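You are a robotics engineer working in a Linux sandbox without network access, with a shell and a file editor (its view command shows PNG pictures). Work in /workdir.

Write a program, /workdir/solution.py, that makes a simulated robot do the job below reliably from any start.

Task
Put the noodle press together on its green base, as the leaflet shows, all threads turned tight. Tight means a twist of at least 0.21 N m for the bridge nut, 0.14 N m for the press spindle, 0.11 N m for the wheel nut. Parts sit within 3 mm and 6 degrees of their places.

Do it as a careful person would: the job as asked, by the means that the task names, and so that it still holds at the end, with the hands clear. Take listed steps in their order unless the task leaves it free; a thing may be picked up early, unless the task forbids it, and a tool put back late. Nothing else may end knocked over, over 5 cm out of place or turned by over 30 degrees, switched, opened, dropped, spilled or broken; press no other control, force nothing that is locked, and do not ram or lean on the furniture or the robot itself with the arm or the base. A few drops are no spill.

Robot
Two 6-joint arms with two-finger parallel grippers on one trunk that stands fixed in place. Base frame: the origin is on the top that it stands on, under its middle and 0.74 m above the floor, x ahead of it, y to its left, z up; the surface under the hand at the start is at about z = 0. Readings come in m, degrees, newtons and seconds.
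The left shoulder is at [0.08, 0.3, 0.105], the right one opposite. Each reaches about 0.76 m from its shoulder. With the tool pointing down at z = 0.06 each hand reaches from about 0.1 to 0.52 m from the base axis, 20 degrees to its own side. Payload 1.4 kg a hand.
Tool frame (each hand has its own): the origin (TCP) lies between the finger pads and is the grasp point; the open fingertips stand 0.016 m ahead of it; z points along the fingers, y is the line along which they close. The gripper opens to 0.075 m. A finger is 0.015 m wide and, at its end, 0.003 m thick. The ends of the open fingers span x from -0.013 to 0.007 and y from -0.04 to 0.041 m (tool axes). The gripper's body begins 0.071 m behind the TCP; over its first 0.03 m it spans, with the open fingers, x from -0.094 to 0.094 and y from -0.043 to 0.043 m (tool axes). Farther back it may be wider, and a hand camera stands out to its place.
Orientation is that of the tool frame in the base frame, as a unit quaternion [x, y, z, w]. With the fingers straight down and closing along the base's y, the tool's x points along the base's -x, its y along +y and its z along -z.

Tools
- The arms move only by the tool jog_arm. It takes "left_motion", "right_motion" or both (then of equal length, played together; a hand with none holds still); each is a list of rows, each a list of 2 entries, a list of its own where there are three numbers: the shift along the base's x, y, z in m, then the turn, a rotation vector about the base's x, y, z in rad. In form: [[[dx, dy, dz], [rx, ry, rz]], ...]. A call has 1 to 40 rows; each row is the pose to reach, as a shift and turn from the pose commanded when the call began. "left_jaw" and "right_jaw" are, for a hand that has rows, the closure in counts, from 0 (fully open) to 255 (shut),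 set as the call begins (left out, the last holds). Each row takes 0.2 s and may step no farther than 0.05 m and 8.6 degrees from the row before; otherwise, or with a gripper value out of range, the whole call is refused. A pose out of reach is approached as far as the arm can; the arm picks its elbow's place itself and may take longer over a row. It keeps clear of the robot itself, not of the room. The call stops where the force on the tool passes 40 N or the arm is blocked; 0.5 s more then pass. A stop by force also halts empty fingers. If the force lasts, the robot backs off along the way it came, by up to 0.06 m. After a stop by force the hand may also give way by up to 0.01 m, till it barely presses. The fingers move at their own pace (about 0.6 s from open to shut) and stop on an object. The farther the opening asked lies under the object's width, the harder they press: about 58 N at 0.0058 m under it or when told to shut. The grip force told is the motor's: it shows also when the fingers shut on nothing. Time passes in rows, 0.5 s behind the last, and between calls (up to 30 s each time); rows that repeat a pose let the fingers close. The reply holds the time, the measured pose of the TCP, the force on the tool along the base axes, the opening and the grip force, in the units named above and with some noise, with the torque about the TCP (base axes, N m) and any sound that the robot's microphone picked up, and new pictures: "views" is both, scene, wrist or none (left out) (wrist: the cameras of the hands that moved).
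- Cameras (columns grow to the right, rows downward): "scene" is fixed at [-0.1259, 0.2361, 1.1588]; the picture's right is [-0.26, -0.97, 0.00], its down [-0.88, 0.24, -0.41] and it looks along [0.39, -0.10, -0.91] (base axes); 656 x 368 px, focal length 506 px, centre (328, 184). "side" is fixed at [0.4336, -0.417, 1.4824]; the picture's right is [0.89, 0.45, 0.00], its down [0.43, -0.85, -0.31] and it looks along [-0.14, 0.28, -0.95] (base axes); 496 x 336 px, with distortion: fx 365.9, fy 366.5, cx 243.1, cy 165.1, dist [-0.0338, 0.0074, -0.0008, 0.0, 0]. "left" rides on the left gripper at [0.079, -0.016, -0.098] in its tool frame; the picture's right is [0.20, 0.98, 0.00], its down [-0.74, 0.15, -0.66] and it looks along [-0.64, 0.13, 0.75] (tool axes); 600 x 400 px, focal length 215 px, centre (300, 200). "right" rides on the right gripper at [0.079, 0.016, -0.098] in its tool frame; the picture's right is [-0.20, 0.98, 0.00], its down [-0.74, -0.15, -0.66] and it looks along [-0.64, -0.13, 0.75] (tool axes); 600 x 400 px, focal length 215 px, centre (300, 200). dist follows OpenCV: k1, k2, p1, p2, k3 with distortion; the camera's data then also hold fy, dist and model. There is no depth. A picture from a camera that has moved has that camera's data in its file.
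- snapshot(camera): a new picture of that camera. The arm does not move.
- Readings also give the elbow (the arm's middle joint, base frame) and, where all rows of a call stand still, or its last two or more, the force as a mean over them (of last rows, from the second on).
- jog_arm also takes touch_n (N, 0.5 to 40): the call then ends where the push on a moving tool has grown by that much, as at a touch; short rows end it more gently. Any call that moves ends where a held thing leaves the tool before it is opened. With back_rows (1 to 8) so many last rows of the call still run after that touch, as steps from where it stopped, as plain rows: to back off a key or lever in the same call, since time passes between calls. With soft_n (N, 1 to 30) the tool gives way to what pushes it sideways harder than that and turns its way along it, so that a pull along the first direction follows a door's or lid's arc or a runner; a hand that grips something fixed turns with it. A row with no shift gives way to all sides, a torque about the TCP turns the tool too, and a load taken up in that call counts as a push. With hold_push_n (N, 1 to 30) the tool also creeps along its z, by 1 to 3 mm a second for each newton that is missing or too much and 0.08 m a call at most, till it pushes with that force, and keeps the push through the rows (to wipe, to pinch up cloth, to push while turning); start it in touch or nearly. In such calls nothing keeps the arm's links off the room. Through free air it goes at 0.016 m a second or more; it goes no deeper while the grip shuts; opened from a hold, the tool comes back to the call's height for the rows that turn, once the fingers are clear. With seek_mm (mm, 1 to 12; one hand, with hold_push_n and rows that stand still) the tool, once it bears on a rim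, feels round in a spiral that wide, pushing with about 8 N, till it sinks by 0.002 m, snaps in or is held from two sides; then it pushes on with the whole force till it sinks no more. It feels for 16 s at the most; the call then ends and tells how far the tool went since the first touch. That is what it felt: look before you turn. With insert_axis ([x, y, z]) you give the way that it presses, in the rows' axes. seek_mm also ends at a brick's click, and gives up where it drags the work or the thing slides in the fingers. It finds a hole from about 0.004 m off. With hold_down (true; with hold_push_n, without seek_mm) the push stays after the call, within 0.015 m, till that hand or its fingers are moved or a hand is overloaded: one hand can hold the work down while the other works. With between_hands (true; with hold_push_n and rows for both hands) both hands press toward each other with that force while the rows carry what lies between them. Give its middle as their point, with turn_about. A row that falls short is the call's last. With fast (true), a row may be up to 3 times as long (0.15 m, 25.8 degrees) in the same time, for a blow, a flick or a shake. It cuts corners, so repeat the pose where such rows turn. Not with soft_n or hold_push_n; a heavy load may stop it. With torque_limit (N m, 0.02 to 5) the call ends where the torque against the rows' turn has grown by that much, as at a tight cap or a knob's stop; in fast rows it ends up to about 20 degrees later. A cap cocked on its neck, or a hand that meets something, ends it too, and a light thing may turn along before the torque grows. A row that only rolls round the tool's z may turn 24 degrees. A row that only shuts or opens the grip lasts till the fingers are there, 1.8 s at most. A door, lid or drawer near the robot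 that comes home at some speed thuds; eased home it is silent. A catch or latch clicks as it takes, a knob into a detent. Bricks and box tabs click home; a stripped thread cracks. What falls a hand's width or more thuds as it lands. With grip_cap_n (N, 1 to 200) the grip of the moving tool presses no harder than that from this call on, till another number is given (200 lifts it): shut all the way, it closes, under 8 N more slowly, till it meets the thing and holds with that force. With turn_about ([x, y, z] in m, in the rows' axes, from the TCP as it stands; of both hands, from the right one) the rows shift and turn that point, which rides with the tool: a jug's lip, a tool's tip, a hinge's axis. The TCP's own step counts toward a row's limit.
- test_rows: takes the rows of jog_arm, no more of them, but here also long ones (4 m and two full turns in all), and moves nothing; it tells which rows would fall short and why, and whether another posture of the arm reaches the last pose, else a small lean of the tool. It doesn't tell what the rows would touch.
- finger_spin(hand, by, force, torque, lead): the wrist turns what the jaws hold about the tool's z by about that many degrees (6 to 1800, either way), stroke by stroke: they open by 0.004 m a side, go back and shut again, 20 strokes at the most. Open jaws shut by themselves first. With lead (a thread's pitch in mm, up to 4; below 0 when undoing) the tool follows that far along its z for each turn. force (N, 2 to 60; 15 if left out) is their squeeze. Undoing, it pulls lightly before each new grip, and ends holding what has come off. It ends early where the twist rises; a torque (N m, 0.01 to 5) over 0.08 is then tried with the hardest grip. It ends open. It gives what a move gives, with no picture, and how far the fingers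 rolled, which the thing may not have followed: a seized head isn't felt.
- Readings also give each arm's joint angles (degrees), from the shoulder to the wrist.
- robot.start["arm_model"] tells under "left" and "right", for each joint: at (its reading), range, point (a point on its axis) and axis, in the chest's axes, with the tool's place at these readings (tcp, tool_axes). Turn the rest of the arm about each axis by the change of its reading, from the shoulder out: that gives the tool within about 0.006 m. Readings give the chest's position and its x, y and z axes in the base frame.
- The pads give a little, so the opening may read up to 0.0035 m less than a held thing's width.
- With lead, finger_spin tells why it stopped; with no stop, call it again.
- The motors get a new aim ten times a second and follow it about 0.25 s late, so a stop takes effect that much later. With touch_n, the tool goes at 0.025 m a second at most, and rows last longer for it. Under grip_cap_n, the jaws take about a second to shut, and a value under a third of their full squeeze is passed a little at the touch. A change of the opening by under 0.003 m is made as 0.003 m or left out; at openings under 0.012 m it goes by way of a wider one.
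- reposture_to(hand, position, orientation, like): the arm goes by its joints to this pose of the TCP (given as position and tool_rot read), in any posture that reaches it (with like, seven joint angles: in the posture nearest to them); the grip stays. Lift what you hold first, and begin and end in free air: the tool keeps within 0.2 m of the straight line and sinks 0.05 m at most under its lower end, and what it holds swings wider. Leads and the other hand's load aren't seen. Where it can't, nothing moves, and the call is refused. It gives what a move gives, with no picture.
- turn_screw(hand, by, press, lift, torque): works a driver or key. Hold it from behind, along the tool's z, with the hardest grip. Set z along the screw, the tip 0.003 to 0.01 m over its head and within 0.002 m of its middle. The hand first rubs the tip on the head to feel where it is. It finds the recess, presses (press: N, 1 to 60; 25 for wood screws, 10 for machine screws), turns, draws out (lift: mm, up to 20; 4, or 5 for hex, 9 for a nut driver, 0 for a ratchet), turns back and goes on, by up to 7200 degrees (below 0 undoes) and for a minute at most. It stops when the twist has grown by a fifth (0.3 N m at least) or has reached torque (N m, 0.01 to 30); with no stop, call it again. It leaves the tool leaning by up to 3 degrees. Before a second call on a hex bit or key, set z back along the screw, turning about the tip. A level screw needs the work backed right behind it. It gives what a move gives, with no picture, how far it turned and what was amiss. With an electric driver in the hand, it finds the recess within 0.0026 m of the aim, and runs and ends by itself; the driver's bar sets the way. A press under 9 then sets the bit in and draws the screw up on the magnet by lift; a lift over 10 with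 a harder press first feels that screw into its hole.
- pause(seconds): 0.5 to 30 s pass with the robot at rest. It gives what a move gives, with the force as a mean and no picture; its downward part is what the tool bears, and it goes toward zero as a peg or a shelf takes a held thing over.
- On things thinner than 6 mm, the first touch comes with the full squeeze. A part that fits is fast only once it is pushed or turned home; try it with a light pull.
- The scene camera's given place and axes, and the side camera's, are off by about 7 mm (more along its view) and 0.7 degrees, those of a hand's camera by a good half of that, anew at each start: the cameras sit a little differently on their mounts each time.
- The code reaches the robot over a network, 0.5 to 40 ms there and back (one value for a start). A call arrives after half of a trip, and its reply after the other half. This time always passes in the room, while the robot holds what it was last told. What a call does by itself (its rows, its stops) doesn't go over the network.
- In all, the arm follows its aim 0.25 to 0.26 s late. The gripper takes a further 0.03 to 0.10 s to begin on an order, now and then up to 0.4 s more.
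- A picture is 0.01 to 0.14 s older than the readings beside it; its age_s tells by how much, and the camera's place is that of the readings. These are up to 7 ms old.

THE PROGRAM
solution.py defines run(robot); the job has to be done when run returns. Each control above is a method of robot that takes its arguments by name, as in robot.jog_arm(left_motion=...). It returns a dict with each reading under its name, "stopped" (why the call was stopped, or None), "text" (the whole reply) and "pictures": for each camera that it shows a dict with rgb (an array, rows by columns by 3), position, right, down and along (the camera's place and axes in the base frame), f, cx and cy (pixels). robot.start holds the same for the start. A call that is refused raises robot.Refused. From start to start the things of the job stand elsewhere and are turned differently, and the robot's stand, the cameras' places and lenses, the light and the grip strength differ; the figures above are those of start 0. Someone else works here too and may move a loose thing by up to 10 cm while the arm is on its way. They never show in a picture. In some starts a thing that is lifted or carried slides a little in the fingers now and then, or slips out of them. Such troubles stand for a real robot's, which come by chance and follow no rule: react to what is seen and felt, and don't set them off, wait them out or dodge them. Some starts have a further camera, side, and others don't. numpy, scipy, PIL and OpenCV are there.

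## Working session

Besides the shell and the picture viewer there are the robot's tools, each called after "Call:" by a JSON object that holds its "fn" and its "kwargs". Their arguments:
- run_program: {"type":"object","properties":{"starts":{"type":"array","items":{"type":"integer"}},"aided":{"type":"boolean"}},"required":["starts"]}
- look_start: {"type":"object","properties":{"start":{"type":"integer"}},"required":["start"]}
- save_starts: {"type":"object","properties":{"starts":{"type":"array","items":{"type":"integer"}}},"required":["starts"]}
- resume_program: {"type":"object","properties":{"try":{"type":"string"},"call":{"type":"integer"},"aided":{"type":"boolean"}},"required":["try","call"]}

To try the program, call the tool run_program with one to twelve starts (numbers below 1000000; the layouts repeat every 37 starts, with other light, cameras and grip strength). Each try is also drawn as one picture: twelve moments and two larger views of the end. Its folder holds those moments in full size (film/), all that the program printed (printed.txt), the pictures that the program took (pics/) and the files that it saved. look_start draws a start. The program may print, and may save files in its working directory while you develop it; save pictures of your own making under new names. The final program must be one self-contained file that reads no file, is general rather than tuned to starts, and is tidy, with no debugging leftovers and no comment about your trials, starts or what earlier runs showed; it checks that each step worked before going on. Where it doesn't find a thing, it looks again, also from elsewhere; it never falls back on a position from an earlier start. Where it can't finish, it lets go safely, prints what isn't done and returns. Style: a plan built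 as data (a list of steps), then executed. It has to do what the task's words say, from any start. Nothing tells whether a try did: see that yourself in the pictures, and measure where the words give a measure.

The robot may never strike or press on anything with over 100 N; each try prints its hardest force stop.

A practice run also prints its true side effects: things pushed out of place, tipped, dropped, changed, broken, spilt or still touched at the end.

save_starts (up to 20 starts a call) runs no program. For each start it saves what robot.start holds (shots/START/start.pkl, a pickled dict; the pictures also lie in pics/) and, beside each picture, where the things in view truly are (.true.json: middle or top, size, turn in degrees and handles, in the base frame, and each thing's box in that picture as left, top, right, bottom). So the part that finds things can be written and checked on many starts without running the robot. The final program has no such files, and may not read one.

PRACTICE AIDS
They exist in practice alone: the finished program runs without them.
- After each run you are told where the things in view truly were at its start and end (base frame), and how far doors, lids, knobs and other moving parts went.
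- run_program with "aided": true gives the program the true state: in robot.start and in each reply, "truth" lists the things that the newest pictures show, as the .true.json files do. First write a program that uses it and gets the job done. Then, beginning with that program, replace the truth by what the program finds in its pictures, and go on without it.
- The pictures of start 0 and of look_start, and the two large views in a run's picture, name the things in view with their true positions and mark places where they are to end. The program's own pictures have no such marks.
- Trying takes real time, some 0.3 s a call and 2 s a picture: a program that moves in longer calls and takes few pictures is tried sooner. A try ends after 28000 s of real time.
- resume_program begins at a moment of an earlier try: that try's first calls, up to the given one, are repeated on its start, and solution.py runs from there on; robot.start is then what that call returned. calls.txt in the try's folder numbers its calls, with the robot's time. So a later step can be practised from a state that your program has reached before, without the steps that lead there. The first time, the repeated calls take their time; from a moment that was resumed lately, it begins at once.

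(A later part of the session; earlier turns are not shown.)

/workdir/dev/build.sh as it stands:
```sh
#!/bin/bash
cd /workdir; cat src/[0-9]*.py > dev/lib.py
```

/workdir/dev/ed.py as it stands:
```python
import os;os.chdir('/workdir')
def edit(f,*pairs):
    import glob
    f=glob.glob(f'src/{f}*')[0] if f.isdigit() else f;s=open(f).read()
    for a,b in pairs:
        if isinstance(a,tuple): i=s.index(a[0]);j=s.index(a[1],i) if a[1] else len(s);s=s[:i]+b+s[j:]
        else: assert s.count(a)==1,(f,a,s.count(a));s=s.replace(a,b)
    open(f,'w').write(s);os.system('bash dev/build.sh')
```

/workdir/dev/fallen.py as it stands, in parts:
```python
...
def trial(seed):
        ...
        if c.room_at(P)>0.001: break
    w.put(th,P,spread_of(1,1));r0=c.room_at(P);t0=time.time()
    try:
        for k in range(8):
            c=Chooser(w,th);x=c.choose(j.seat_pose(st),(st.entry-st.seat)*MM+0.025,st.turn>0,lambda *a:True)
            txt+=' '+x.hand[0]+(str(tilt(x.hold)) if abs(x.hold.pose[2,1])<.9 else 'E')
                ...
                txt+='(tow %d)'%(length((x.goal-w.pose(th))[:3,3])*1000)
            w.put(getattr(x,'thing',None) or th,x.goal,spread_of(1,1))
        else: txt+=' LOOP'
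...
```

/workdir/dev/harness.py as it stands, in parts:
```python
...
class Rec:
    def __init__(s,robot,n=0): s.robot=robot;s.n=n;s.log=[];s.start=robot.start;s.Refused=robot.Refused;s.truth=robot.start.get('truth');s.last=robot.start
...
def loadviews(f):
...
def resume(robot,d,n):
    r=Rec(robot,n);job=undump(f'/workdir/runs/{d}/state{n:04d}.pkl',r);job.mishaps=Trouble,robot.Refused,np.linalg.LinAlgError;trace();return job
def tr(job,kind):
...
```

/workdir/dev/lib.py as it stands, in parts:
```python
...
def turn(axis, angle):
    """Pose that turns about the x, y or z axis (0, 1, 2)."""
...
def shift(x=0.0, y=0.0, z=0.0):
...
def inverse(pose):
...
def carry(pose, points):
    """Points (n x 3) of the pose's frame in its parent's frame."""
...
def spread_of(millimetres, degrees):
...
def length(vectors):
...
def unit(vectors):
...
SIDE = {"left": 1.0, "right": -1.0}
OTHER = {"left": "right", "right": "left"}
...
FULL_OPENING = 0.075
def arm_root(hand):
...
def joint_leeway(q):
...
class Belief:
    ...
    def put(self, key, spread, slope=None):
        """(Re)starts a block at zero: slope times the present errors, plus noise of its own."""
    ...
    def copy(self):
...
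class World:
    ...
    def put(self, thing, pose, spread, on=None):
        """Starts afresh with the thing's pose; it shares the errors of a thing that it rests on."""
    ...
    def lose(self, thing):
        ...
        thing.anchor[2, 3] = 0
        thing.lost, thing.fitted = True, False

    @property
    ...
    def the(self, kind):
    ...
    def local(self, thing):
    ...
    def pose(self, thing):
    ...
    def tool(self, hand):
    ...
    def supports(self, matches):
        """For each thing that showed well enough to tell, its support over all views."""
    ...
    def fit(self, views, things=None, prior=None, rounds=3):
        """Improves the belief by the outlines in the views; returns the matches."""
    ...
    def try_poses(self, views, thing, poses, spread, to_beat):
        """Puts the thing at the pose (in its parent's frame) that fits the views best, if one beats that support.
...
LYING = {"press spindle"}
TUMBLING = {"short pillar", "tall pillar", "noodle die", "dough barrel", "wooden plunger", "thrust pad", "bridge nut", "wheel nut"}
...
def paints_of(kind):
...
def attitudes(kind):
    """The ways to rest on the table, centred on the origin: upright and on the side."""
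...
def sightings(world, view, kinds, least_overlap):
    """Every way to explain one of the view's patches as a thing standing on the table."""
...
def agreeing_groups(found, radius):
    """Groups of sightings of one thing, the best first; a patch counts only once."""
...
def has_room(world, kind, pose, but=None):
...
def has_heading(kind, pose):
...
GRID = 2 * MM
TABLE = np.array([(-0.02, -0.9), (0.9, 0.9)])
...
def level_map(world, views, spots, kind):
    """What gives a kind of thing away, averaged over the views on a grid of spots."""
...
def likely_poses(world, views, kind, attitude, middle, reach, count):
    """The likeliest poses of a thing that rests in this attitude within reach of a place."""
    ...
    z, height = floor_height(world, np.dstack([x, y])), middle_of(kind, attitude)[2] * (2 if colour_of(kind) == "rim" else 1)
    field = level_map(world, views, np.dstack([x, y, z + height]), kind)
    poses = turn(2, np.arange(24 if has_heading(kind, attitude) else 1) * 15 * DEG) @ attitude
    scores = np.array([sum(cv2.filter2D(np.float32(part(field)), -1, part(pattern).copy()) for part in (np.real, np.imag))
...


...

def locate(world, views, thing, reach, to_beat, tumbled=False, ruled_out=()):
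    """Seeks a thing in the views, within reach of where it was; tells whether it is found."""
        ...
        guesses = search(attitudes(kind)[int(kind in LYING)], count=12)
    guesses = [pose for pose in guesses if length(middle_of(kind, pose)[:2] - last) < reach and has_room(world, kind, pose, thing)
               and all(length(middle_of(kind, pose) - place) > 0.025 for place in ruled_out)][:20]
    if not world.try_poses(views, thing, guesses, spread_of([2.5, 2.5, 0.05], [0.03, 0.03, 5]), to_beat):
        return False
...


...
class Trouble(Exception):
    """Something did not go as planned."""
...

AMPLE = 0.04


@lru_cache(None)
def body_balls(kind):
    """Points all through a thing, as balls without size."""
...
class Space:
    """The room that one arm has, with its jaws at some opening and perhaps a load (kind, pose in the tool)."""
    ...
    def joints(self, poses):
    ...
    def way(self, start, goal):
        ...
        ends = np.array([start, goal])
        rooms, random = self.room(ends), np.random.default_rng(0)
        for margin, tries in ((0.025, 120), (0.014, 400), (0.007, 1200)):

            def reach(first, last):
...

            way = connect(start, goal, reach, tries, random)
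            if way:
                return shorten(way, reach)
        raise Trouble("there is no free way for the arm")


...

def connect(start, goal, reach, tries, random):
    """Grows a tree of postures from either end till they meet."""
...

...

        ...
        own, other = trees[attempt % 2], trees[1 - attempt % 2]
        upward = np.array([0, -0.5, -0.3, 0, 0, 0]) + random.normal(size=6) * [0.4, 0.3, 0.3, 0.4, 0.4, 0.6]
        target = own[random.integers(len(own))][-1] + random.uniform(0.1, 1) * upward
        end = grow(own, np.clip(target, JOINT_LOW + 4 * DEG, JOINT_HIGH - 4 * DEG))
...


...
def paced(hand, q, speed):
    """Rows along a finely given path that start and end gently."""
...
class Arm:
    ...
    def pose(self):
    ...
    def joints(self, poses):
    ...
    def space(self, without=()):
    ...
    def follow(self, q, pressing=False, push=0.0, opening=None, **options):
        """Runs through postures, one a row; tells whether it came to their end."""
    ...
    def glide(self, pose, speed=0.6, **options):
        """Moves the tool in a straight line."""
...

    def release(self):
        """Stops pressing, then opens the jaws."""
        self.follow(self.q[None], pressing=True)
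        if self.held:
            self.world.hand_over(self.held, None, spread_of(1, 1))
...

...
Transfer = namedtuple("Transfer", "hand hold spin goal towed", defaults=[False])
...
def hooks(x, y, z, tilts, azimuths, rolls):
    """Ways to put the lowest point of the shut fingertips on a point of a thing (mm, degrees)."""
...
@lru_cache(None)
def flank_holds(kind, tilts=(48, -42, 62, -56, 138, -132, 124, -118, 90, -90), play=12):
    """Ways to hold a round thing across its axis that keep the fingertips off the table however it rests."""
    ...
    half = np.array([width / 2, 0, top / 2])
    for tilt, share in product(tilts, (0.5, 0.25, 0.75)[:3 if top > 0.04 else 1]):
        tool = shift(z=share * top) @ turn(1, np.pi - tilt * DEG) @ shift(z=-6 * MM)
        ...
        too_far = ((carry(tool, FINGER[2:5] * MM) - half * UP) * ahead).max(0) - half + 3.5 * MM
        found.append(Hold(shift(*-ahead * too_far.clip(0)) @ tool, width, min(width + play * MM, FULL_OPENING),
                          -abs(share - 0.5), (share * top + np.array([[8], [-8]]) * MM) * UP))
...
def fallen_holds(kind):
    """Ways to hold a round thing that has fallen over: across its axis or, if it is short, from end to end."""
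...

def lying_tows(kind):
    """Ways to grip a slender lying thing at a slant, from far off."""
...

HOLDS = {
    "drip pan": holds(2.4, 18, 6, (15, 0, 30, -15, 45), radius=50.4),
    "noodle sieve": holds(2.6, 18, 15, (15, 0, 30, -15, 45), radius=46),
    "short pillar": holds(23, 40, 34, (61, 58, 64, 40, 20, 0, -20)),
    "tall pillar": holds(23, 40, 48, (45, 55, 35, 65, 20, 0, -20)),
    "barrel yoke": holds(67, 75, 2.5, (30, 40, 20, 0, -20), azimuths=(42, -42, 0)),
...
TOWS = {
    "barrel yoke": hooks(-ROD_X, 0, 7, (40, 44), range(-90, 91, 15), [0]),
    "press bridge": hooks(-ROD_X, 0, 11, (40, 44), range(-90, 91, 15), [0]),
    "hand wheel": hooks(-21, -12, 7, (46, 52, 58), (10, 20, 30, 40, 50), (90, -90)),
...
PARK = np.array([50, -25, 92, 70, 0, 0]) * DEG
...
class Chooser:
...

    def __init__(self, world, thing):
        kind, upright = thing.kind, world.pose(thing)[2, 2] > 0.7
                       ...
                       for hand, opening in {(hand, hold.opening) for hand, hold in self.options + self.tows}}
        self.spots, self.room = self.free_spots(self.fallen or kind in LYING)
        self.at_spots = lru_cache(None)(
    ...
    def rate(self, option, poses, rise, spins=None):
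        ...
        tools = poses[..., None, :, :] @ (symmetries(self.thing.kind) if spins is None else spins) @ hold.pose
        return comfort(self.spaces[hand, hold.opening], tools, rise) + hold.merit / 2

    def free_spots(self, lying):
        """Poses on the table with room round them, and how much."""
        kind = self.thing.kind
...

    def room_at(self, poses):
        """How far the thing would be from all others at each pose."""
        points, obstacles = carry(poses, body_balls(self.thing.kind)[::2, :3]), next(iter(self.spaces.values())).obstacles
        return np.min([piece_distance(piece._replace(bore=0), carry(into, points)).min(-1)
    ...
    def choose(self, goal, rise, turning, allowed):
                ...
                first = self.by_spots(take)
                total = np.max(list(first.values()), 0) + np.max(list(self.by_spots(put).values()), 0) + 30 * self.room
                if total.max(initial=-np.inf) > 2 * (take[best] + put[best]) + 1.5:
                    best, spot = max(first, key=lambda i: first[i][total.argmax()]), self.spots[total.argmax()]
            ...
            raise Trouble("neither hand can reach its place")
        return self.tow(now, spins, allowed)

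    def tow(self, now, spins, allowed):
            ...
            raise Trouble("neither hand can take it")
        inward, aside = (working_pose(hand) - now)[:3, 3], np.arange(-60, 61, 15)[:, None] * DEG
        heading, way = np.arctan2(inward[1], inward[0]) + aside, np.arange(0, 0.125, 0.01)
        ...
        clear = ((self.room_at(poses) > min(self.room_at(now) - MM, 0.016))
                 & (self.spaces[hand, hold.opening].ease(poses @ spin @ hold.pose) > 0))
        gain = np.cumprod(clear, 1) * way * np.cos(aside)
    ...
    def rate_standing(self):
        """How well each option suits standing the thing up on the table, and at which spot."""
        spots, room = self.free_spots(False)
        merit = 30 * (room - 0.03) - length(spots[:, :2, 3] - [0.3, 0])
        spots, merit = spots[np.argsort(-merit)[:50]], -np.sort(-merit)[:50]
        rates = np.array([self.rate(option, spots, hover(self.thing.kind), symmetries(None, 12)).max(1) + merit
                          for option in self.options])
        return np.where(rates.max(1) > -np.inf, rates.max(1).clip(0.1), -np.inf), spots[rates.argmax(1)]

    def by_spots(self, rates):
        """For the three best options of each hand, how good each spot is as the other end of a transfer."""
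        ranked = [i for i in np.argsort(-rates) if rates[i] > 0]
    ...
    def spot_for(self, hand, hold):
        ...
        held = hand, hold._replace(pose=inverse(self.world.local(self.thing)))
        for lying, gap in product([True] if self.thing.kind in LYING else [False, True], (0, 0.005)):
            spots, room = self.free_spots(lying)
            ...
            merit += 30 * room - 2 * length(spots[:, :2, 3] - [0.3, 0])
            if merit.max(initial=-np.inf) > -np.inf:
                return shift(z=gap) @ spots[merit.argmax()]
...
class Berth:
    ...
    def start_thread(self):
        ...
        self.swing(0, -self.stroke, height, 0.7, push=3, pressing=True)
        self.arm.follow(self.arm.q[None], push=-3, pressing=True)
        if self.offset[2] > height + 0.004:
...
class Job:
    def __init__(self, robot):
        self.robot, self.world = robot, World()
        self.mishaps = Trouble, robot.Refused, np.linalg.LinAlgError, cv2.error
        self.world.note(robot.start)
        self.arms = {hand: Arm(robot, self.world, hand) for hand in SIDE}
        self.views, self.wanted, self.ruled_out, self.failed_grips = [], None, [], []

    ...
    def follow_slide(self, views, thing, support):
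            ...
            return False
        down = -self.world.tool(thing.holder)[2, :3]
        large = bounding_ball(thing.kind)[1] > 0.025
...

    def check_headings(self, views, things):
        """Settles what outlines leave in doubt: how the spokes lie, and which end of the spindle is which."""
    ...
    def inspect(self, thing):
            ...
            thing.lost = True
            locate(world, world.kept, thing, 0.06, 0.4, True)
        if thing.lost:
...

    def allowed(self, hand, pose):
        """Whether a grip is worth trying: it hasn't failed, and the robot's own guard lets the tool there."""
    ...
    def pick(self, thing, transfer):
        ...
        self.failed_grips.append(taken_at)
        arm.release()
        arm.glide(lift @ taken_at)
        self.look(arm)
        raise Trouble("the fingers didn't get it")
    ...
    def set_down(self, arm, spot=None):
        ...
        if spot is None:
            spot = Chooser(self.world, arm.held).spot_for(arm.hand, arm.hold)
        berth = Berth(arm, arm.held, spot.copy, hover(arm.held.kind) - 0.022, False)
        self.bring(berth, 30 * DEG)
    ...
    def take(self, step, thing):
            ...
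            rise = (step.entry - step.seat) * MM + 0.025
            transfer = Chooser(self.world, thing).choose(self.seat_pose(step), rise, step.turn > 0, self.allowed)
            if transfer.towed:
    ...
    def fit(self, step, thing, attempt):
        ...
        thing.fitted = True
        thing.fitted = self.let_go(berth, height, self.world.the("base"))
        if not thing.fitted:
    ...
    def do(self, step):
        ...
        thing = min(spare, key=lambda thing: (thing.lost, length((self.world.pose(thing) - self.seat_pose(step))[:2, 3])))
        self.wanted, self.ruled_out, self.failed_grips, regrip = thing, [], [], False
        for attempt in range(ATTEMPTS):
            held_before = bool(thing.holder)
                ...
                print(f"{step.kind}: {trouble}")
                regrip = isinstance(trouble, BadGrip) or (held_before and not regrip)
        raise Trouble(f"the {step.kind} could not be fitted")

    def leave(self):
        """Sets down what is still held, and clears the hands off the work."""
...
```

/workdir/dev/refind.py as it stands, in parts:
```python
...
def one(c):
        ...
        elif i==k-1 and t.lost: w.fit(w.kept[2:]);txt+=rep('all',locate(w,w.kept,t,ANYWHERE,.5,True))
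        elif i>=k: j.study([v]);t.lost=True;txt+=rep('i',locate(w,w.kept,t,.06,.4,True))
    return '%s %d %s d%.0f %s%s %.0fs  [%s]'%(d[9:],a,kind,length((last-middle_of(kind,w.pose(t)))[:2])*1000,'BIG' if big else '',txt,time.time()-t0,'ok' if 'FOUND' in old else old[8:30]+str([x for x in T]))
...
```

```bash
cd /workdir/dev; export OMP_NUM_THREADS=1; grep -v "stops so far" ../runs/026_start6/notes.txt | awk '$1>=464 && $1<=476' | cut -c1-160;  grep -v "stops so far" ../runs/026_start8/notes.txt | awk '$1>=49 && $1<=58 || $1>=1169 && $1<=1176' | cut -c1-160; timeout 500 python refind.py 026.7 026.9 | cut -c1-150
```

```text
464 !! heard: thud
464 DROPPED from [ 0.42 -0.27  0.1 ]
464 FIND
464 STATE find t=930
466 look r sup -1.00 base 0.82 [-0. -0. -0. -0.  0. -0.] 
468 look r sup 0.98 base 0.65 [-0.2 -0.   0.   0.   0.   0. ] 
470 look r sup 0.95 base -1.00 [-0.1  0.5  0.  -0.   0.   0.2] 
470 FOUND [ 0.418 -0.275  0.05 ] [ 0. -0.  1.] [([0.468, -0.218, 0.05], 0, [0.0, 0.1], -84.0), ([0.419, -0.274, 0.05], 0, [0.0, 0.1], -124.0)]
470 choose right 45 
473 look r sup 0.84 base -1.00 [ 0.1 -0.1  0.   0.   0.  -0.1] 
475 look r sup 0.92 base 0.86 [-0.2 -0.1 -0.   0.   0.  -0.2] 
49 !! heard: thud
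49 DROPPED from [ 0.38 -0.34  0.12]
49 FIND
49 STATE find t=118
51 look r sup -1.00 base -1.00 [-0.3  0.2  0.  -0.   0.   0.1] 
54 look l sup -1.00 base -1.00 [-0.   0.2 -0.   0.   0.  -0. ] 
1169 !! heard: thud
1169 DROPPED from [0.46 0.08 0.19]
1169 FIND
1169 STATE find t=2002
1171 look l sup -1.00 base 0.91 [-0. -0.  0.  0. -0. -0.] 
1174 look l sup 0.60 base 0.85 [-0.1  0.   0.   0.  -0.  -0.1] 
1176 look l sup -1.00 base -1.00 [-0.1  0.1 -0.  -0.   0.  -0. ] 
1176 FIND
1176 STATE find t=2017
7 44 wooden plunger d103 BIG | v0 - | v1 - | all s0.89 t0 e5/0 | i s0.88 t0 e5/0 | i s0.93 t0 e6/0 12s  [ok]
7 103 wooden plunger d0  | v0 - | i - | i - 1s  [ok]
7 157 wooden plunger d70  | v0 s0.73 t90 e2/90 | i s0.49 t90 e10/90 | i s0.87 t90 e1/90 2s  [ok]
7 234 bridge nut d208 BIG | v0 s0.86 t90 e6/0 | i s0.85 t0 e2/0 | i s0.84 t0 e3/0 4s  [ok]
7 317 short pillar d63  | v0 s0.95 t90 e3/90 | i s0.90 t90 e3/90 | i s0.81 t90 e3/90 2s  [ok]
7 544 wheel nut d234 BIG | v0 - | v1 - | all s1.00 t90 e3/88 | i s0.75 t90 e3/88 | i s0.85 t90 e3/88 15s  [ok]
7 618 wheel nut d244 BIG | v0 - | v1 s0.77 t90 [0.13 0.9  0.01] 2s  [it is nowhere to be se[]]
7 658 wheel nut d0 BIG | v0 - | v1 - | all - 12s  [it is nowhere to be se[]]
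7 698 wheel nut d0 BIG | v0 - | v1 - | all - 12s  [it is nowhere to be se[]]
7 780 thrust pad d70  | v0 s0.98 t90 e4/90 | i s0.92 t90 e3/90 | i s0.92 t90 e3/90 2s  [ok]
7 799 thrust pad d60  | v0 s0.81 t90 e2/90 | i s0.85 t90 e2/90 | i s0.77 t90 e3/90 2s  [ok]
7 1094 tall pillar d9  | v0 s0.89 t0 e3/0 | i - | i s0.95 t0 e2/0 2s  [ok]
7 1145 noodle die d32  | v0 s0.66 t0 e4/0 | i s0.91 t0 e4/0 | i s0.91 t0 e4/0 2s  [ok]
7 1163 noodle die d3  | v0 s0.57 t0 e3/0 | i s0.78 t0 e3/0 | i s0.83 t0 e3/0 2s  [ok]
7 1209 dough barrel d119 BIG | v0 s0.68 t90 e5/88 2s  [it is nowhere to be se[((0.131, 0.316, 0.025), 88)]]
7 1249 dough barrel d119 BIG | v0 s0.69 t90 e5/88 2s  [it is nowhere to be se[((0.131, 0.316, 0.025), 88)]]
7 1289 dough barrel d119 BIG | v0 s0.69 t90 e5/88 2s  [it is nowhere to be se[((0.131, 0.316, 0.025), 88)]]
7 1329 dough barrel d119 BIG | v0 s0.66 t90 e5/88 2s  [it is nowhere to be se[((0.131, 0.316, 0.025), 88)]]
7 1369 dough barrel d119 BIG | v0 s0.68 t90 e5/88 2s  [it is nowhere to be se[((0.131, 0.316, 0.025), 88)]]
9 49 noodle die d86 BIG | v0 s0.92 t0 e1/0 | i s0.79 t0 e1/0 | i s0.80 t0 e1/0 2s  [ok]
9 137 dough barrel d231 BIG | v0 - | v1 - | all s0.70 t90 e4/87 | i s0.47 t90 e3/87 | i s0.75 t90 e4/87 14s  [ok]
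9 247 wooden plunger d106  | v0 s0.86 t90 e2/90 | i s0.76 t90 e2/90 | i s0.81 t90 e2/90 2s  [ok]
9 345 bridge nut d48  | v0 s0.98 t0 e2/0 | i s0.91 t0 e2/0 | i s0.89 t0 e2/0 2s  [ok]
9 396 short pillar d93  | v0 s1.00 t90 e1/90 | i s1.00 t90 e1/90 | i s0.81 t90 e2/90 2s  [ok]
9 930 wheel nut d70  | v0 s1.00 t0 [ 0.39 -0.27  0.01] | i s1.00 t0 [ 0.39 -0.27  0.01] | i s1.00 t0 [ 0.39 -0.27  0.01] 3s  [ok]
9 960 wheel nut d32  | v0 s1.00 t0 [ 0.21 -0.43  0.01] | i s1.00 t0 [ 0.21 -0.43  0.01] | i s0.99 t0 [ 0.21 -0.43  0.01] 2s  [ok]
9 1016 thrust pad d122  | v0 s1.00 t0 [ 0.22 -0.31  0.01] | i s0.81 t0 [ 0.22 -0.31  0.01] | i s0.89 t0 [ 0.21 -0.31  0.01] 2s  [ok]
9 1069 tall pillar d110 BIG | v0 s0.97 t90 e3/90 | i s0.69 t90 e2/90 | i - 2s  [ok]
```

```bash
cd /workdir/dev; export OMP_NUM_THREADS=1; cat > e1.py <<'E'
from ed import edit
edit('40',
('''    field = level_map(world, views, np.dstack([x, y, z + height]), kind)
''','''    levels = (0.4, 1.6) if paints_of(kind) and not has_heading(kind, attitude) else [1]
    field = sum(level_map(world, views, np.dstack([x, y, z + level * height]), kind) for level in levels)
'''),
(('''def locate(''','''    guesses = [pose for pose in guesses if length(middle_of(kind, pose)[:2] - last)'''),'''def locate(world, views, thing, reach, to_beat, tumbled=False, ruled_out=(), hunches=()):
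    """Seeks a thing in the views, within reach of where it was; tells whether it is found."""
    kind, last = thing.kind, middle_of(thing.kind, world.pose(thing))[:2]
    search = partial(likely_poses, world, views, kind, middle=last.clip(*TABLE), reach=reach + 0.06)
    groups = agreeing_groups([s for view in views for s in sightings(world, view, [kind], 0.55)], 0.02)
    guesses = [max(group, key=lambda s: s.overlap).pose for group in groups]
    if not paints_of(kind):
        guesses = search(attitudes(kind)[int(kind in LYING)], count=12)
    elif tumbled and kind in TUMBLING:
        guesses = guesses[:6] + [pose for attitude in attitudes(kind) for pose in search(attitude, count=2 if hunches else 4)]
'''),
('''    guesses = [pose for pose in guesses if length(middle_of(kind, pose)[:2] - last) < reach and has_room(world, kind, pose, thing)
               and all(length(middle_of(kind, pose) - place) > 0.025 for place in ruled_out)][:20]
''','''    guesses = [pose for pose in [*guesses, *hunches]
               if length(middle_of(kind, pose)[:2] - last) < reach and has_room(world, kind, pose, thing)
               and all(length(middle_of(kind, pose) - place) > 0.025 for place in ruled_out)][:26 if tumbled else 12]
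'''))
edit('70',('locate(world, world.kept, thing, 0.06, 0.4, True)','locate(world, world.kept, thing, 0.06, 0.4, True, hunches=[pose])'))
edit('dev/refind.py',('locate(w,w.kept,t,.06,.4,True)','locate(w,w.kept,t,.06,.4,True,hunches=[w.pose(t)])'))
E
python e1.py; timeout 500 python refind.py 026.6:464 026.7:44 026.7:103 026.7:157 026.7:1094 026.9:1069 026.8:49 026.9:137| cut -c1-150; ls ../runs/026_start8/pics/*.png | sed -n 17,24p
```

```text
6 464 tall pillar d79  | v0 s0.98 t0 e1/0 | i s0.98 t0 e2/0 | i s0.96 t0 e2/0 2s  [ok]
7 44 wooden plunger d99 BIG | v0 s0.76 t0 e3/0 | i s0.89 t0 e2/0 | i s0.94 t0 e2/0 3s  [ok]
7 103 wooden plunger d0  | v0 - | i - | i - 2s  [ok]
7 157 wooden plunger d70  | v0 s0.73 t90 e2/90 | i s0.90 t90 e3/90 | i s0.88 t90 e2/90 2s  [ok]
7 1094 tall pillar d9  | v0 - | v1 s0.95 t0 e3/0 | i s1.00 t0 e3/0 | i s0.95 t0 e2/0 4s  [ok]
9 1069 tall pillar d110 BIG | v0 s0.97 t90 e3/90 | i s0.69 t90 e2/90 | i s0.70 t90 e2/90 3s  [ok]
8 49 dough barrel d90 BIG | v0 - | v1 s0.66 t0 e3/0 4s  [it is nowhere to be se[((0.382, -0.336, 0.03), 0)]]
9 137 dough barrel d231 BIG | v0 - | v1 - | all s0.70 t90 e4/87 | i s0.76 t90 e4/87 | i s0.76 t90 e4/87 18s  [ok]
../runs/026_start8/pics/047_scene.png
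../runs/026_start8/pics/048_side.png
../runs/026_start8/pics/052_right.png
../runs/026_start8/pics/054_right.png
../runs/026_start8/pics/061_right.png
../runs/026_start8/pics/066_right.png
../runs/026_start8/pics/070_left.png
../runs/026_start8/pics/074_right.png
```

```bash
cd /workdir/dev; export OMP_NUM_THREADS=1; grep -v "stops so far" ../runs/026_start7/notes.txt | awk '$1>=100 && $1<=113' | cut -c1-160; python lk.py 0.8 3 026.7:105 107 109 026.8:51 54 2>&1 | tail -1
```

```text
103 !! stopped in row 7 (right hand): the held thing left the tool; the commanded pose is now the measured one
103 FIND
103 STATE find t=235
107 look l sup -1.00 base 0.86 [ 0.1  0.   0.   0.  -0.  -0. ] 
111 look l sup 0.70 base -1.00 [ 0.2  0.9 -0.   0.  -0.  -0.1] 
113 look l sup 0.88 base 0.76 [ 0.2 -0.5  0.   0.  -0.   0. ] 
113 FOUND [0.159 0.162 0.02 ] [-0.65 -0.76 -0.  ] [([0.158, 0.16, 0.02], 90, [-0.006, 0.046], 140.0)]
FileNotFoundError: [Errno 2] No such file or directory: '/workdir/runs/026_start7/look0105.pkl'
```

View /workdir/v/a.png

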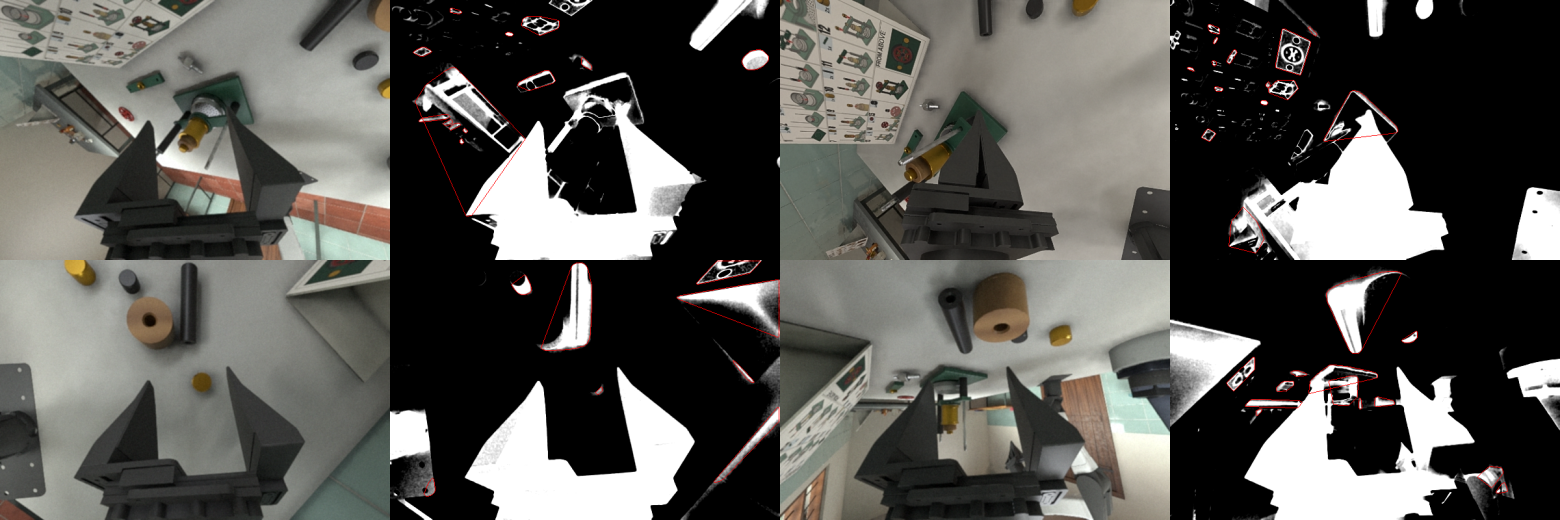

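```bash
cd /workdir/dev; export OMP_NUM_THREADS=1; python lk.py 0.8 3 026.7:107 111 026.8:51 2>&1 | tail -1
```

```text
(no output)
```

View /workdir/v/a.png

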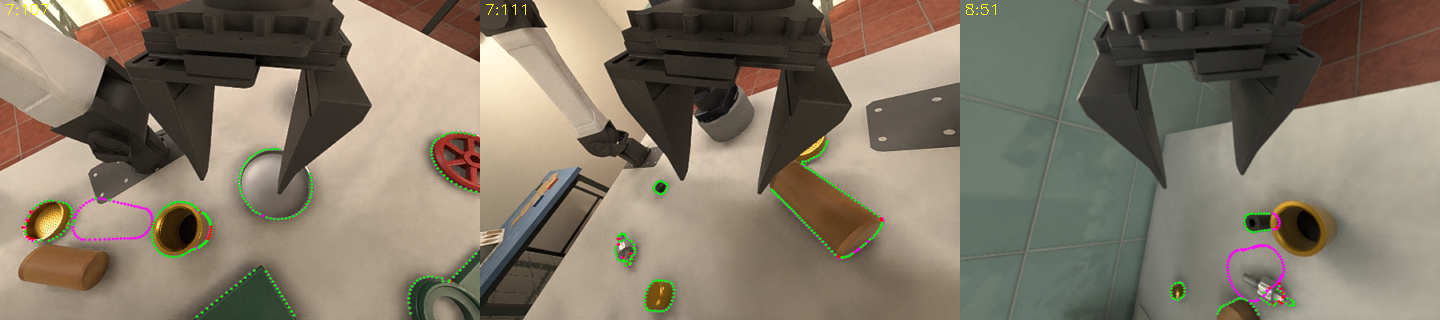

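```bash
cd /workdir/dev; export OMP_NUM_THREADS=1; cat > t2.py <<'E'
from refind import *
for d,n in (('026_start7',107),('026_start8',51)):
    j,V=loadviews(f'/workdir/runs/{d}/look{n:04d}.pkl');j.study(V);w=j.world;t=j.wanted;last=middle_of(t.kind,w.pose(t))[:2];print(last)
    for A in attitudes(t.kind):
        for P in likely_poses(w,V,t.kind,A,last,.34,2)[:4]:
            b,an=w.belief,t.anchor;w.belief=b.copy();w.put(t,P,spread_of([2.5,2.5,.05],[.03,.03,5]));print(middle_of(t.kind,P).round(3),P[:3,2].round(2),has_room(w,t.kind,P,t),w.supports(w.fit(V,[t])).get(t));w.belief=b;t.anchor=an
    print(locate(w,V,t,.28,.6,True))
print([(p[0],p[1]) for c in cases('026_start7') if c[1]==103 for p in c[2]])
E
python t2.py
```

```text
[0.15377329 0.24577081]
[0.174 0.192 0.039] [0. 0. 1.] True 0.01666666753590107
[0.13  0.124 0.039] [0. 0. 1.] True 0.17604485154151917
[0.168 0.172 0.02 ] [0.71 0.71 0.  ] True 0.4430692493915558
[0.14 0.14 0.02] [0.71 0.71 0.  ] True 0.4022986590862274
False
[ 0.43820829 -0.26352674]
[ 0.4   -0.316  0.03 ] [0. 0. 1.] True 0.052391257137060165
[ 0.408 -0.356  0.03 ] [0. 0. 1.] True 0.00901846680790186
[ 0.39  -0.33   0.027] [-0.26 -0.97  0.  ] True 0.045784078538417816
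[ 0.39  -0.33   0.027] [ 0.5  -0.87  0.  ] True 0.08036714047193527
[ 0.39  -0.33   0.027] [ 0.97 -0.26  0.  ] True 0.009943141601979733
[ 0.39  -0.33   0.027] [0.87 0.5  0.  ] True 0.043226905167102814
False
[(133, 107), (138, 111), (140, 113)]
```

```bash
cd /workdir/dev; export OMP_NUM_THREADS=1; cat > e1.py <<'E'
from ed import edit
edit('40',
('''    border = (away < 0.008) - inside
    return inside / inside.sum() - border / border.sum()
''','''    border = (away < 0.008 + min(height, SHAPES[kind][0].radius) / 2) - inside
    return gaussian_filter(inside / inside.sum() - 0.6 * border / border.sum(), 0.3 * SHAPES[kind][0].radius / GRID)
'''),('x, y = np.mgrid[-30:31, -30:31] * GRID','x, y = np.mgrid[-36:37, -36:37] * GRID'),
('''    if not world.try_poses(views, thing, guesses, spread_of([2.5, 2.5, 0.05], [0.03, 0.03, 5]), to_beat):
''','''    doubt = max(2.5, 0.15 * bounding_ball(kind)[1] / MM * (tumbled and kind in TUMBLING))
    if not world.try_poses(views, thing, guesses, spread_of([doubt, doubt, 0.05], [0.03, 0.03, 5]), to_beat):
'''))
E
python e1.py; python t2.py; timeout 550 python refind.py 026.7 026.9 | cut -c1-110
```

```text
[0.15377329 0.24577081]
[0.17  0.184 0.039] [0. 0. 1.] True 0.06578348577022552
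[0.192 0.218 0.039] [0. 0. 1.] True 0.0
[0.164 0.168 0.02 ] [0.71 0.71 0.  ] True 0.8828628659248352
[0.138 0.136 0.02 ] [0.71 0.71 0.  ] True 0.38142964243888855
True
[ 0.43820829 -0.26352674]
[ 0.392 -0.332  0.03 ] [0. 0. 1.] True 0.5698705911636353
[ 0.41  -0.296  0.03 ] [0. 0. 1.] True 0.03211863338947296
[ 0.394 -0.332  0.027] [-0.26 -0.97  0.  ] True 0.08715030550956726
[ 0.394 -0.332  0.027] [ 0.5  -0.87  0.  ] True 0.07195615023374557
[ 0.394 -0.332  0.027] [ 0.97 -0.26  0.  ] True 0.028496235609054565
[ 0.394 -0.332  0.027] [0.87 0.5  0.  ] True 0.06116590276360512
False
[(133, 107), (138, 111), (140, 113)]
7 44 wooden plunger d100 BIG | v0 s0.76 t0 e3/0 | i s0.89 t0 e2/0 | i s0.94 t0 e2/0 3s  [ok]
7 103 wooden plunger d84  | v0 s0.88 t90 e2/90 | i s0.69 t90 e3/90 | i s0.79 t90 e3/90 2s  [ok]
7 157 wooden plunger d71  | v0 s0.73 t90 e3/90 | i s0.90 t90 e3/90 | i s0.88 t90 e3/90 3s  [ok]
7 234 bridge nut d208 BIG | v0 s0.85 t90 e6/0 | i s0.85 t0 e2/0 | i s0.83 t0 e3/0 4s  [ok]
7 317 short pillar d63  | v0 s0.95 t90 e3/90 | i s0.90 t90 e3/90 | i s0.81 t90 e3/90 3s  [ok]
7 544 wheel nut d234 BIG | v0 - | v1 - | all s1.00 t90 e3/88 | i s0.75 t90 e3/88 | i s0.85 t90 e3/88 17s  [ok]
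7 618 wheel nut d244 BIG | v0 - | v1 s0.77 t90 [0.13 0.9  0.01] 2s  [it is nowhere to be se[]]
7 658 wheel nut d0 BIG | v0 - | v1 - | all - 14s  [it is nowhere to be se[]]
7 698 wheel nut d0 BIG | v0 - | v1 - | all - 14s  [it is nowhere to be se[]]
7 780 thrust pad d70  | v0 s0.98 t90 e4/90 | i s0.92 t90 e3/90 | i s0.92 t90 e3/90 3s  [ok]
7 799 thrust pad d61  | v0 s0.79 t0 e3/90 | i s0.85 t90 e2/90 | i s0.77 t90 e3/90 3s  [ok]
7 1094 tall pillar d9  | v0 s0.90 t0 e4/0 | i s1.00 t0 e3/0 | i s0.95 t0 e3/0 3s  [ok]
7 1145 noodle die d32  | v0 s0.72 t0 e4/0 | i s0.96 t0 e4/0 | i s0.92 t0 e4/0 2s  [ok]
7 1163 noodle die d3  | v0 s0.74 t0 e4/0 | i s0.74 t0 e3/0 | i s0.80 t0 e3/0 2s  [ok]
7 1209 dough barrel d119 BIG | v0 s0.68 t90 e5/88 2s  [it is nowhere to be se[((0.131, 0.316, 0.025), 88)]]
7 1249 dough barrel d119 BIG | v0 s0.69 t90 e5/88 2s  [it is nowhere to be se[((0.131, 0.316, 0.025), 88)]]
7 1289 dough barrel d119 BIG | v0 s0.69 t90 e5/88 2s  [it is nowhere to be se[((0.131, 0.316, 0.025), 88)]]
7 1329 dough barrel d119 BIG | v0 s0.66 t90 e5/88 2s  [it is nowhere to be se[((0.131, 0.316, 0.025), 88)]]
7 1369 dough barrel d119 BIG | v0 s0.68 t90 e5/88 2s  [it is nowhere to be se[((0.131, 0.316, 0.025), 88)]]
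9 49 noodle die d86 BIG | v0 s0.89 t0 e1/0 | i s0.79 t0 e1/0 | i s0.82 t0 e1/0 3s  [ok]
9 137 dough barrel d230 BIG | v0 - | v1 - | all s0.70 t90 e3/87 | i s0.76 t90 e3/87 | i s0.75 t90 e3/87 18s  [
9 247 wooden plunger d106  | v0 s0.86 t90 e1/90 | i s0.76 t90 e1/90 | i s0.81 t90 e1/90 3s  [ok]
9 345 bridge nut d48  | v0 s0.98 t0 e2/0 | i s0.91 t0 e2/0 | i s0.88 t0 e2/0 3s  [ok]
9 396 short pillar d93  | v0 s1.00 t90 e1/90 | i s1.00 t90 e1/90 | i s0.80 t90 e1/90 3s  [ok]
9 930 wheel nut d70  | v0 s1.00 t0 [ 0.39 -0.27  0.01] | i s1.00 t0 [ 0.39 -0.27  0.01] | i s1.00 t0 [ 0.39 -0
9 960 wheel nut d32  | v0 s1.00 t0 [ 0.21 -0.43  0.01] | i s1.00 t0 [ 0.21 -0.43  0.01] | i s0.99 t0 [ 0.21 -0
9 1016 thrust pad d121  | v0 s1.00 t0 [ 0.22 -0.31  0.01] | i s0.81 t0 [ 0.21 -0.31  0.01] | i s0.88 t0 [ 0.21
9 1069 tall pillar d110 BIG | v0 s0.97 t90 e2/90 | i s0.69 t90 e2/90 | i s0.70 t90 e2/90 3s  [ok]
```

```bash
cd /workdir/dev; export OMP_NUM_THREADS=1; cat plans.py; cat > e1.py <<'E'
from ed import edit
edit('50',
('''    def release(self):
        """Stops pressing, then opens the jaws."""
        self.follow(self.q[None], pressing=True)
''','''    def relax(self, push=0.0):
        """Takes the aim back to where the arm is, but for a downward push."""
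        self.follow(paced(self.hand, np.linspace(self.aim, self.q, 8), 0.9), push=push, pressing=True)

    def release(self):
        """Stops pressing, then opens the jaws."""
        self.relax()
'''),
('''        rooms, random = self.room(ends), np.random.default_rng(0)
''','''        rooms = self.room(ends)
'''),
('connect(start, goal, reach, tries, random)\n            if','connect(start, goal, reach, tries)\n            if'),
('def connect(start, goal, reach, tries, random):','def connect(start, goal, reach, tries):'),
('+ random.normal','+ RANDOM.normal'),('own[random.integers(len(own))][-1] + random.uniform','own[RANDOM.integers(len(own))][-1] + RANDOM.uniform'),
('AMPLE = 0.04\n','AMPLE = 0.04\nRANDOM = np.random.default_rng(0)\n'))
edit('65',('self.arm.follow(self.arm.q[None], push=-3, pressing=True)','self.arm.relax(push=-3)'))
edit('60',
(('def lying_tows','HOLDS = {'),''),
('def flank_holds(kind, tilts=(48, -42, 62, -56, 138, -132, 124, -118, 90, -90), play=12):','def flank_holds(kind):'),
('product(tilts, (0.5, 0.25, 0.75)','product((48, -42, 58, -56, 138, -132, 124, -120, 90, -90), (0.5, 0.25, 0.75)'),
('min(width + play * MM, FULL_OPENING)','min(width + 0.012, FULL_OPENING)'),
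(('    def __init__(self, world, thing):','        self.spots, self.room ='),'''    def __init__(self, world, thing, spent=()):
        kind, upright = thing.kind, world.pose(thing)[2, 2] > 0.7
        self.world, self.thing, self.spent, self.fallen = world, thing, spent, kind in TUMBLING and not upright
        self.options = list(product(SIDE, fallen_holds(kind) if self.fallen else HOLDS[kind]))
        self.tows = TOWS.get(kind, []) if upright else []
        self.space = lru_cache(None)(lambda hand, opening: Space(world, hand, opening, None, [thing], mirrored(OTHER[hand], PARK)))
'''),
('comfort(self.spaces[hand, hold.opening], tools, rise)','comfort(self.space(hand, hold.opening), tools, rise)'),
(('        """Poses on the table with room round them, and how much."""','    def room_at'),'''        """Poses on the table with room round them, where the thing hasn't been yet; and how good each is."""
        kind, now = self.thing.kind, self.world.pose(self.thing)
        yaws = np.arange(0, 360 / FOLDS.get(kind, 1), 30) if kind in FOLDS or lying else [0]
        x, y, yaw = np.array(list(product(np.arange(0.14, 0.56, 0.04), np.arange(-0.56, 0.57, 0.04), yaws))).T
        spots = shift(x, y) @ turn(2, yaw * DEG) @ attitudes(kind)[int(lying)]
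        room = self.room_at(spots)
        free = (room > 0.014) & (np.abs((inverse(self.world.pose(self.world.the("base"))) @ spots)[:, :2, 3]) < [0.55, 0.33]).all(1)
        for place in self.spent:
            free &= np.hypot(x - place[0], y - place[1]) > 0.03
        return spots[free], 30 * np.minimum(room[free] - 0.03, 0) - length((spots[free] - now)[:, :2, 3])

'''),
('self.spots, self.room =','self.spots, self.merits ='),
("next(iter(self.spaces.values())).obstacles",'self.space("left", 0.0).obstacles'),
(' + 30 * self.room\n',' + self.merits\n'),('2 * (take[best] + put[best]) + 1.5:','2 * (take[best] + put[best]) + 0.4:'),
(('        return self.tow(now, spins, allowed)','        inward, aside ='),'''        return self.tow(now, spins, allowed) or self.roll(now, allowed)

    def easiest(self, tows, now, spins, allowed):
        """The hand, hold and spin with which the thing is best dragged, if there are any."""
        backed, options = shift(z=np.array([[0], [-hover(self.thing.kind)]])), list(product(SIDE, tows))
        eases = [self.space(hand, hold.opening).ease(now @ spins @ hold.pose @ backed).min(0) for hand, hold in options]
        for ease, ((hand, hold), spin) in sorted(zip(np.ravel(eases), product(options, spins)), key=lambda pair: -pair[0]):
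            if ease > 0 and allowed(hand, now @ spin @ hold.pose):
                return hand, hold, spin
        return None, None, None

    def roll(self, now, allowed):
        """A transfer that strokes over the thing's top, so that it rolls or slides toward more room or better reach."""
        kind, middle = self.thing.kind, middle_of(self.thing.kind, now)
        half = carry(now, body_balls(kind)[:, :3])[:, 2].max() - middle[2]
        lying = abs(now[2, 2]) < 0.7
        ways = unit(np.cross(UP, now[:3, 2])) * [[1], [-1]] if lying else symmetries(None, 12)[:, :3, 0]
        awkward = np.min([np.abs(length((middle + 0.025 * ways - arm_root(hand))[:, :2]) - 0.33) for hand in SIDE], 0)
        way = ways[np.argmax(np.minimum(self.room_at(shift(*0.025 * ways.T) @ now), 0.08) - 0.5 * awkward * (awkward > 0.15))]
        top = inverse(now) @ shift(*middle + half * (UP - 0.4 * way))
        strokes = [hold._replace(pose=top @ hold.pose) for hold in hooks(0, 0, 0, (10, 30, 50), range(0, 360, 20), (0, 90, -90))]
        hand, hold, spin = self.easiest(strokes, now, symmetries(None, 1), allowed)
        if not hand:
            raise Trouble("neither hand can take it")
        return Transfer(hand, hold, spin, shift(*way * (0.02 + half)) @ now, True)

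    def tow(self, now, spins, allowed):
        """A transfer that drags the thing toward where an arm works best, as far as the way is clear."""
        hand, hold, spin = self.easiest(self.tows, now, spins, allowed)
        if not hand:
            return None
'''),
('& (self.spaces[hand, hold.opening].ease(poses','& (self.space(hand, hold.opening).ease(poses'),
(('''        """How well each option suits standing''','''        rates = np.array([self.rate(option, spots, hover'''),'''        """How well each option suits standing the thing up on the table, and at which spot.

        A squat thing may be let go a little above the table.
        """
        spots, merit = self.free_spots(False)
        merit -= 1.5 * length(spots[:, :2, 3] - [0.3, 0])
        spots, merit = spots[np.argsort(-merit)[:50]], -np.sort(-merit)[:50]
        if height_of(self.thing.kind) < HOLDS[self.thing.kind][0].width:
            spots, merit = np.vstack([spots, shift(z=0.012) @ spots]), np.r_[merit, merit - 1]
'''),
(('''        for lying, gap in product(''','''            if merit.max(initial'''),'''        for lying, gap in product([True] if self.thing.kind in LYING else [False, True], (0, 0.005, 0.012)):
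            spots, merit = self.free_spots(lying)
            merit += self.rate(held, shift(z=gap) @ spots, hover(self.thing.kind), symmetries(self.thing.kind, 12)).max(1)
            merit -= 2 * length(spots[:, :2, 3] - [0.3, 0])
'''))
edit('70',
('Trouble, robot.Refused, np.linalg.LinAlgError, cv2.error','Trouble, robot.Refused, ValueError, cv2.error'),
('self.views, self.wanted, self.ruled_out, self.failed_grips = [], None, [], []','self.views, self.wanted = [], None\n        self.ruled_out, self.failed_grips, self.spent_spots = [], [], []'),
('        self.wanted, self.ruled_out, self.failed_grips, regrip = thing, [], [], False\n','        self.wanted, regrip = thing, False\n        self.ruled_out, self.failed_grips, self.spent_spots = [], [], []\n'),
('''            transfer = Chooser(self.world, thing).choose(''','''            transfer = Chooser(self.world, thing, self.spent_spots).choose('''),
('''            spot = Chooser(self.world, arm.held).spot_for(arm.hand, arm.hold)
''','''            spot = Chooser(self.world, arm.held, self.spent_spots).spot_for(arm.hand, arm.hold)
        self.spent_spots.append(middle_of(arm.held.kind, spot))
'''),
('''        thing.fitted = True
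        thing.fitted = self.let_go(''','''        thing.fitted = self.let_go('''),
('''        arm.release()
        world.put(thing, shift(*aside)''','''        arm.release()
        thing.fitted = bool(on)
        world.put(thing, shift(*aside)'''),
(('''        down = -self.world.tool(thing.holder)''','''    def check_headings'''),'''        world, large = self.world, bounding_ball(thing.kind)[1] > 0.025
        down, above = -world.tool(thing.holder)[2, :3], height_of(thing.kind) - inverse(world.local(thing))[2, 3]
        slides = [(drop, 0) for drop in np.arange(0, max(above, MM), 0.007)]
        if support < 0.75:
            slides += product((0, 0.007), (0, -10, 10) if large else [0])
        poses = [shift(*down * drop) @ turn(1, angle * DEG) @ world.local(thing) for drop, angle in dict.fromkeys(slides)]
        return world.try_poses(views, thing, poses, spread_of([2.5, 1, 2.5], [2, 4, 2] if large else [1, 2, 1]), support + 0.06)

'''),
('''                regrip = isinstance(trouble, BadGrip) or (held_before and not regrip)
''','''                regrip = isinstance(trouble, BadGrip) or (held_before and not regrip)
                if isinstance(trouble, NoWay):
                    self.untangle()
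'''),
('''    def allowed(self, hand, pose):''','''    def untangle(self):
        """Makes room when an arm is hemmed in: each hand backs off to where it has most, and an empty one parks."""
        for arm in self.arms.values():
            with suppress(*self.mishaps):
                poses = shift(*0.02 * np.mgrid[-1:2, -1:2, 0:3].reshape(3, -1)) @ arm.pose
                q = arm.joints(poses)
                rooms = arm.space().room(q) + arm.space().room((q + arm.q) / 2)
                arm.glide(poses[np.argmax(rooms - (joint_leeway(q) < 0))], 0.3)
                if not arm.held:
                    self.park(arm)

    def allowed(self, hand, pose):'''))
edit('50',('''AMPLE = 0.04''','''class NoWay(Trouble):
    """An arm is hemmed in."""


AMPLE = 0.04'''),('raise Trouble("there is no free way','raise NoWay("there is no free way'))
edit('dev/harness.py',('np.linalg.LinAlgError;trace','ValueError;trace'))
edit('dev/fallen.py',('c=Chooser(w,th);x=c.choose','c=Chooser(w,th,sp);x=c.choose'),('t0=time.time()\n','t0=time.time();sp=[]\n'),("            w.put(getattr(x,'thing',None) or th,x.goal,spread_of(1,1))","            else: sp.append(middle_of(th.kind,x.goal));x.goal[2,3]*=x.goal[2,2]<.9\n            w.put(th,x.goal,spread_of(1,1))"))
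E
python e1.py; timeout 570 python fallen.py 'range(0,200)'
```

```text
import sys; sys.path.insert(0,'/workdir/dev')
from harness import *
from util import start,truth
B=pickle.load(open('/workdir/cache/bases.pk','rb'))
class R:
    Refused=KeyError
    def __init__(s,n): s.start=start(n)
def make(s):
    j=Job(R(s));w=j.world
    for h in SIDE: w.stances[h].q=mirrored(h,PARK)
    for k,P in pickle.load(open('/workdir/cache/layouts.pk','rb'))[s]: w.add(k,P,spread_of(1,1))
    if 'wall' in SHAPES: w.add('wall',backward(w.pose(w.the('base'))),spread_of(1,1))
    return j
def plan(s):
    j=make(s);w=j.world;out=[]
    for st in PLAN:
        if not [t for t in w.things if t.kind==st.kind and not t.fitted]: continue
        th=min([t for t in w.things if t.kind==st.kind and not t.fitted],key=lambda t:length((w.pose(t)-j.seat_pose(st))[:2,3]));txt=''
        try:
            for k in range(6):
                c=Chooser(w,th);x=c.choose(j.seat_pose(st),(st.entry-st.seat)*MM+0.025,st.turn>0,lambda *a:True)
                T=w.pose(th)@x.spin@x.hold.pose;e=column_ease(c.spaces[x.hand,x.hold.opening],T[None],hover(th.kind))[0]
                txt+=x.hand[0]+str(tilt(x.hold))+('(e%.1f)'%e if e<0.5 else '')+('(r%.2f)'%length(T[:2,3]-arm_root(x.hand)[:2]) if length(T[:2,3]-arm_root(x.hand)[:2])<0.14 else '')
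                if x.goal is None: break
                if x.towed:
                    txt+='(tow %d)'%(length((x.goal-w.pose(th))[:3,3])*1000)
                    if th.kind in LYING:
                        a=wrap(np.arctan2(T[1,1],T[0,1])+np.pi/2-np.arctan2(x.goal[1,2],x.goal[0,2]),np.pi);p=shift(*carry(x.goal,UP[None]*.039)[0]);x=x._replace(goal=p@turn(2,a*.0)@inverse(p)@x.goal)
                w.put(th,x.goal,spread_of(1,1))
            else: txt+=' LOOP'
        except Trouble as t: txt+=' FAIL %s %s'%(t,w.pose(th)[:2,3].round(2))
        if '(' in txt or ' ' in txt or k>1: out.append(st.kind+':'+txt)
        w.put(th,j.seat_pose(st),spread_of(1,1));th.fitted=True
    if out: print(s,*out,sep=' | ',flush=True)
if __name__=='__main__':
    from multiprocessing import Pool
    with Pool(2) as p: p.map(plan,[int(a) for a in sys.argv[1:]] or range(37),1)
```

```bash
cd /workdir/dev; export OMP_NUM_THREADS=1; sed -i 's/c.spaces\[x.hand,x.hold.opening\]/c.space(x.hand,x.hold.opening)/' plans.py; pkill -f fallen.py; time timeout 300 python fallen.py 'range(0,24)' all
```

```text
1 tall pillar r0.46 room 43(leaflet) 4s: r-120 r58 r45
2 wheel nut UD r0.34 room 85(wooden block) 1s: FAIL there is no spot to change the grip at
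3 bridge nut r0.22 room 107(foot plate) 25s: r-90 r-90 r-90 r-90 r-90 r-90 r-90 r-90 LOOP
4 bridge nut UD r0.37 room 2(base) 3s: l-130(tow 29) FAIL there is no spot to change the grip at
5 bridge nut r0.36 room 117(base) 15s: r90 r-90 r-90 r-90 r-90 r-90 r-90 r-90 LOOP
6 thrust pad r0.51 room 161(press spindle) 14s: rE r-90 r-56 r-56 r-56 r-56 r-56 r-56 LOOP
7 press spindle r0.27 room 85(wheel nut) 0s: r75
8 bridge nut UD r0.47 room 44(base) 2s: FAIL there is no spot to change the grip at
9 thrust pad r0.15 room 64(bridge nut) 19s: rE r-90 r-90 r-90 r-56 r-56 r-56 r-56 LOOP
10 bridge nut UD r0.29 room 141(wheel nut) 1s: FAIL there is no spot to change the grip at
11 short pillar r0.26 room 11(bridge nut) 4s: r-90 r-42 l61
12 tall pillar r0.48 room 25(leaflet) 3s: l124 r58 l45
13 wheel nut r0.33 room 110(base) 16s: r90 r-90 r-56 r-56 r-56 r-56 r-56 r-56 LOOP
14 short pillar r0.45 room 134(wooden block) 4s: r90 r58 r61
15 press spindle r0.59 room 83(wheel nut) 5s: r99(tow 32) rE(tow 32) r99(tow 32) rE(tow 32) r99(tow 32) rE(tow 32) r99(tow 32) rE(tow 32) LOOP
16 tall pillar r0.42 room 50(bridge nut) 1s: r58 r45
17 bridge nut r0.30 room 79(wheel nut) 25s: l-90 l-90 l-90 l-90 r-90 r-90 r-90 r-90 LOOP
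18 wheel nut UD r0.48 room 73(leaflet) 2s: FAIL there is no spot to change the grip at
19 tall pillar r0.35 room 40(bridge nut) 2s: r58 r45
20 wheel nut r0.24 room 124(wooden block) 18s: r-90 r-56 r-56 r-56 r-56 r-56 r-56 r-56 LOOP
21 wooden plunger r0.40 room 165(wooden block) 3s: r90 r58 l35
22 bridge nut r0.27 room 137(wheel nut) 15s: r-90 r-90 r-90 r-90 r-90 r-90 r-90 r-90 LOOP
23 short pillar r0.49 room 78(wooden block) 3s: rE r58 l61
14 of 23 bad
real	1m39.361s
user	2m47.443s
sys	0m18.967s
```

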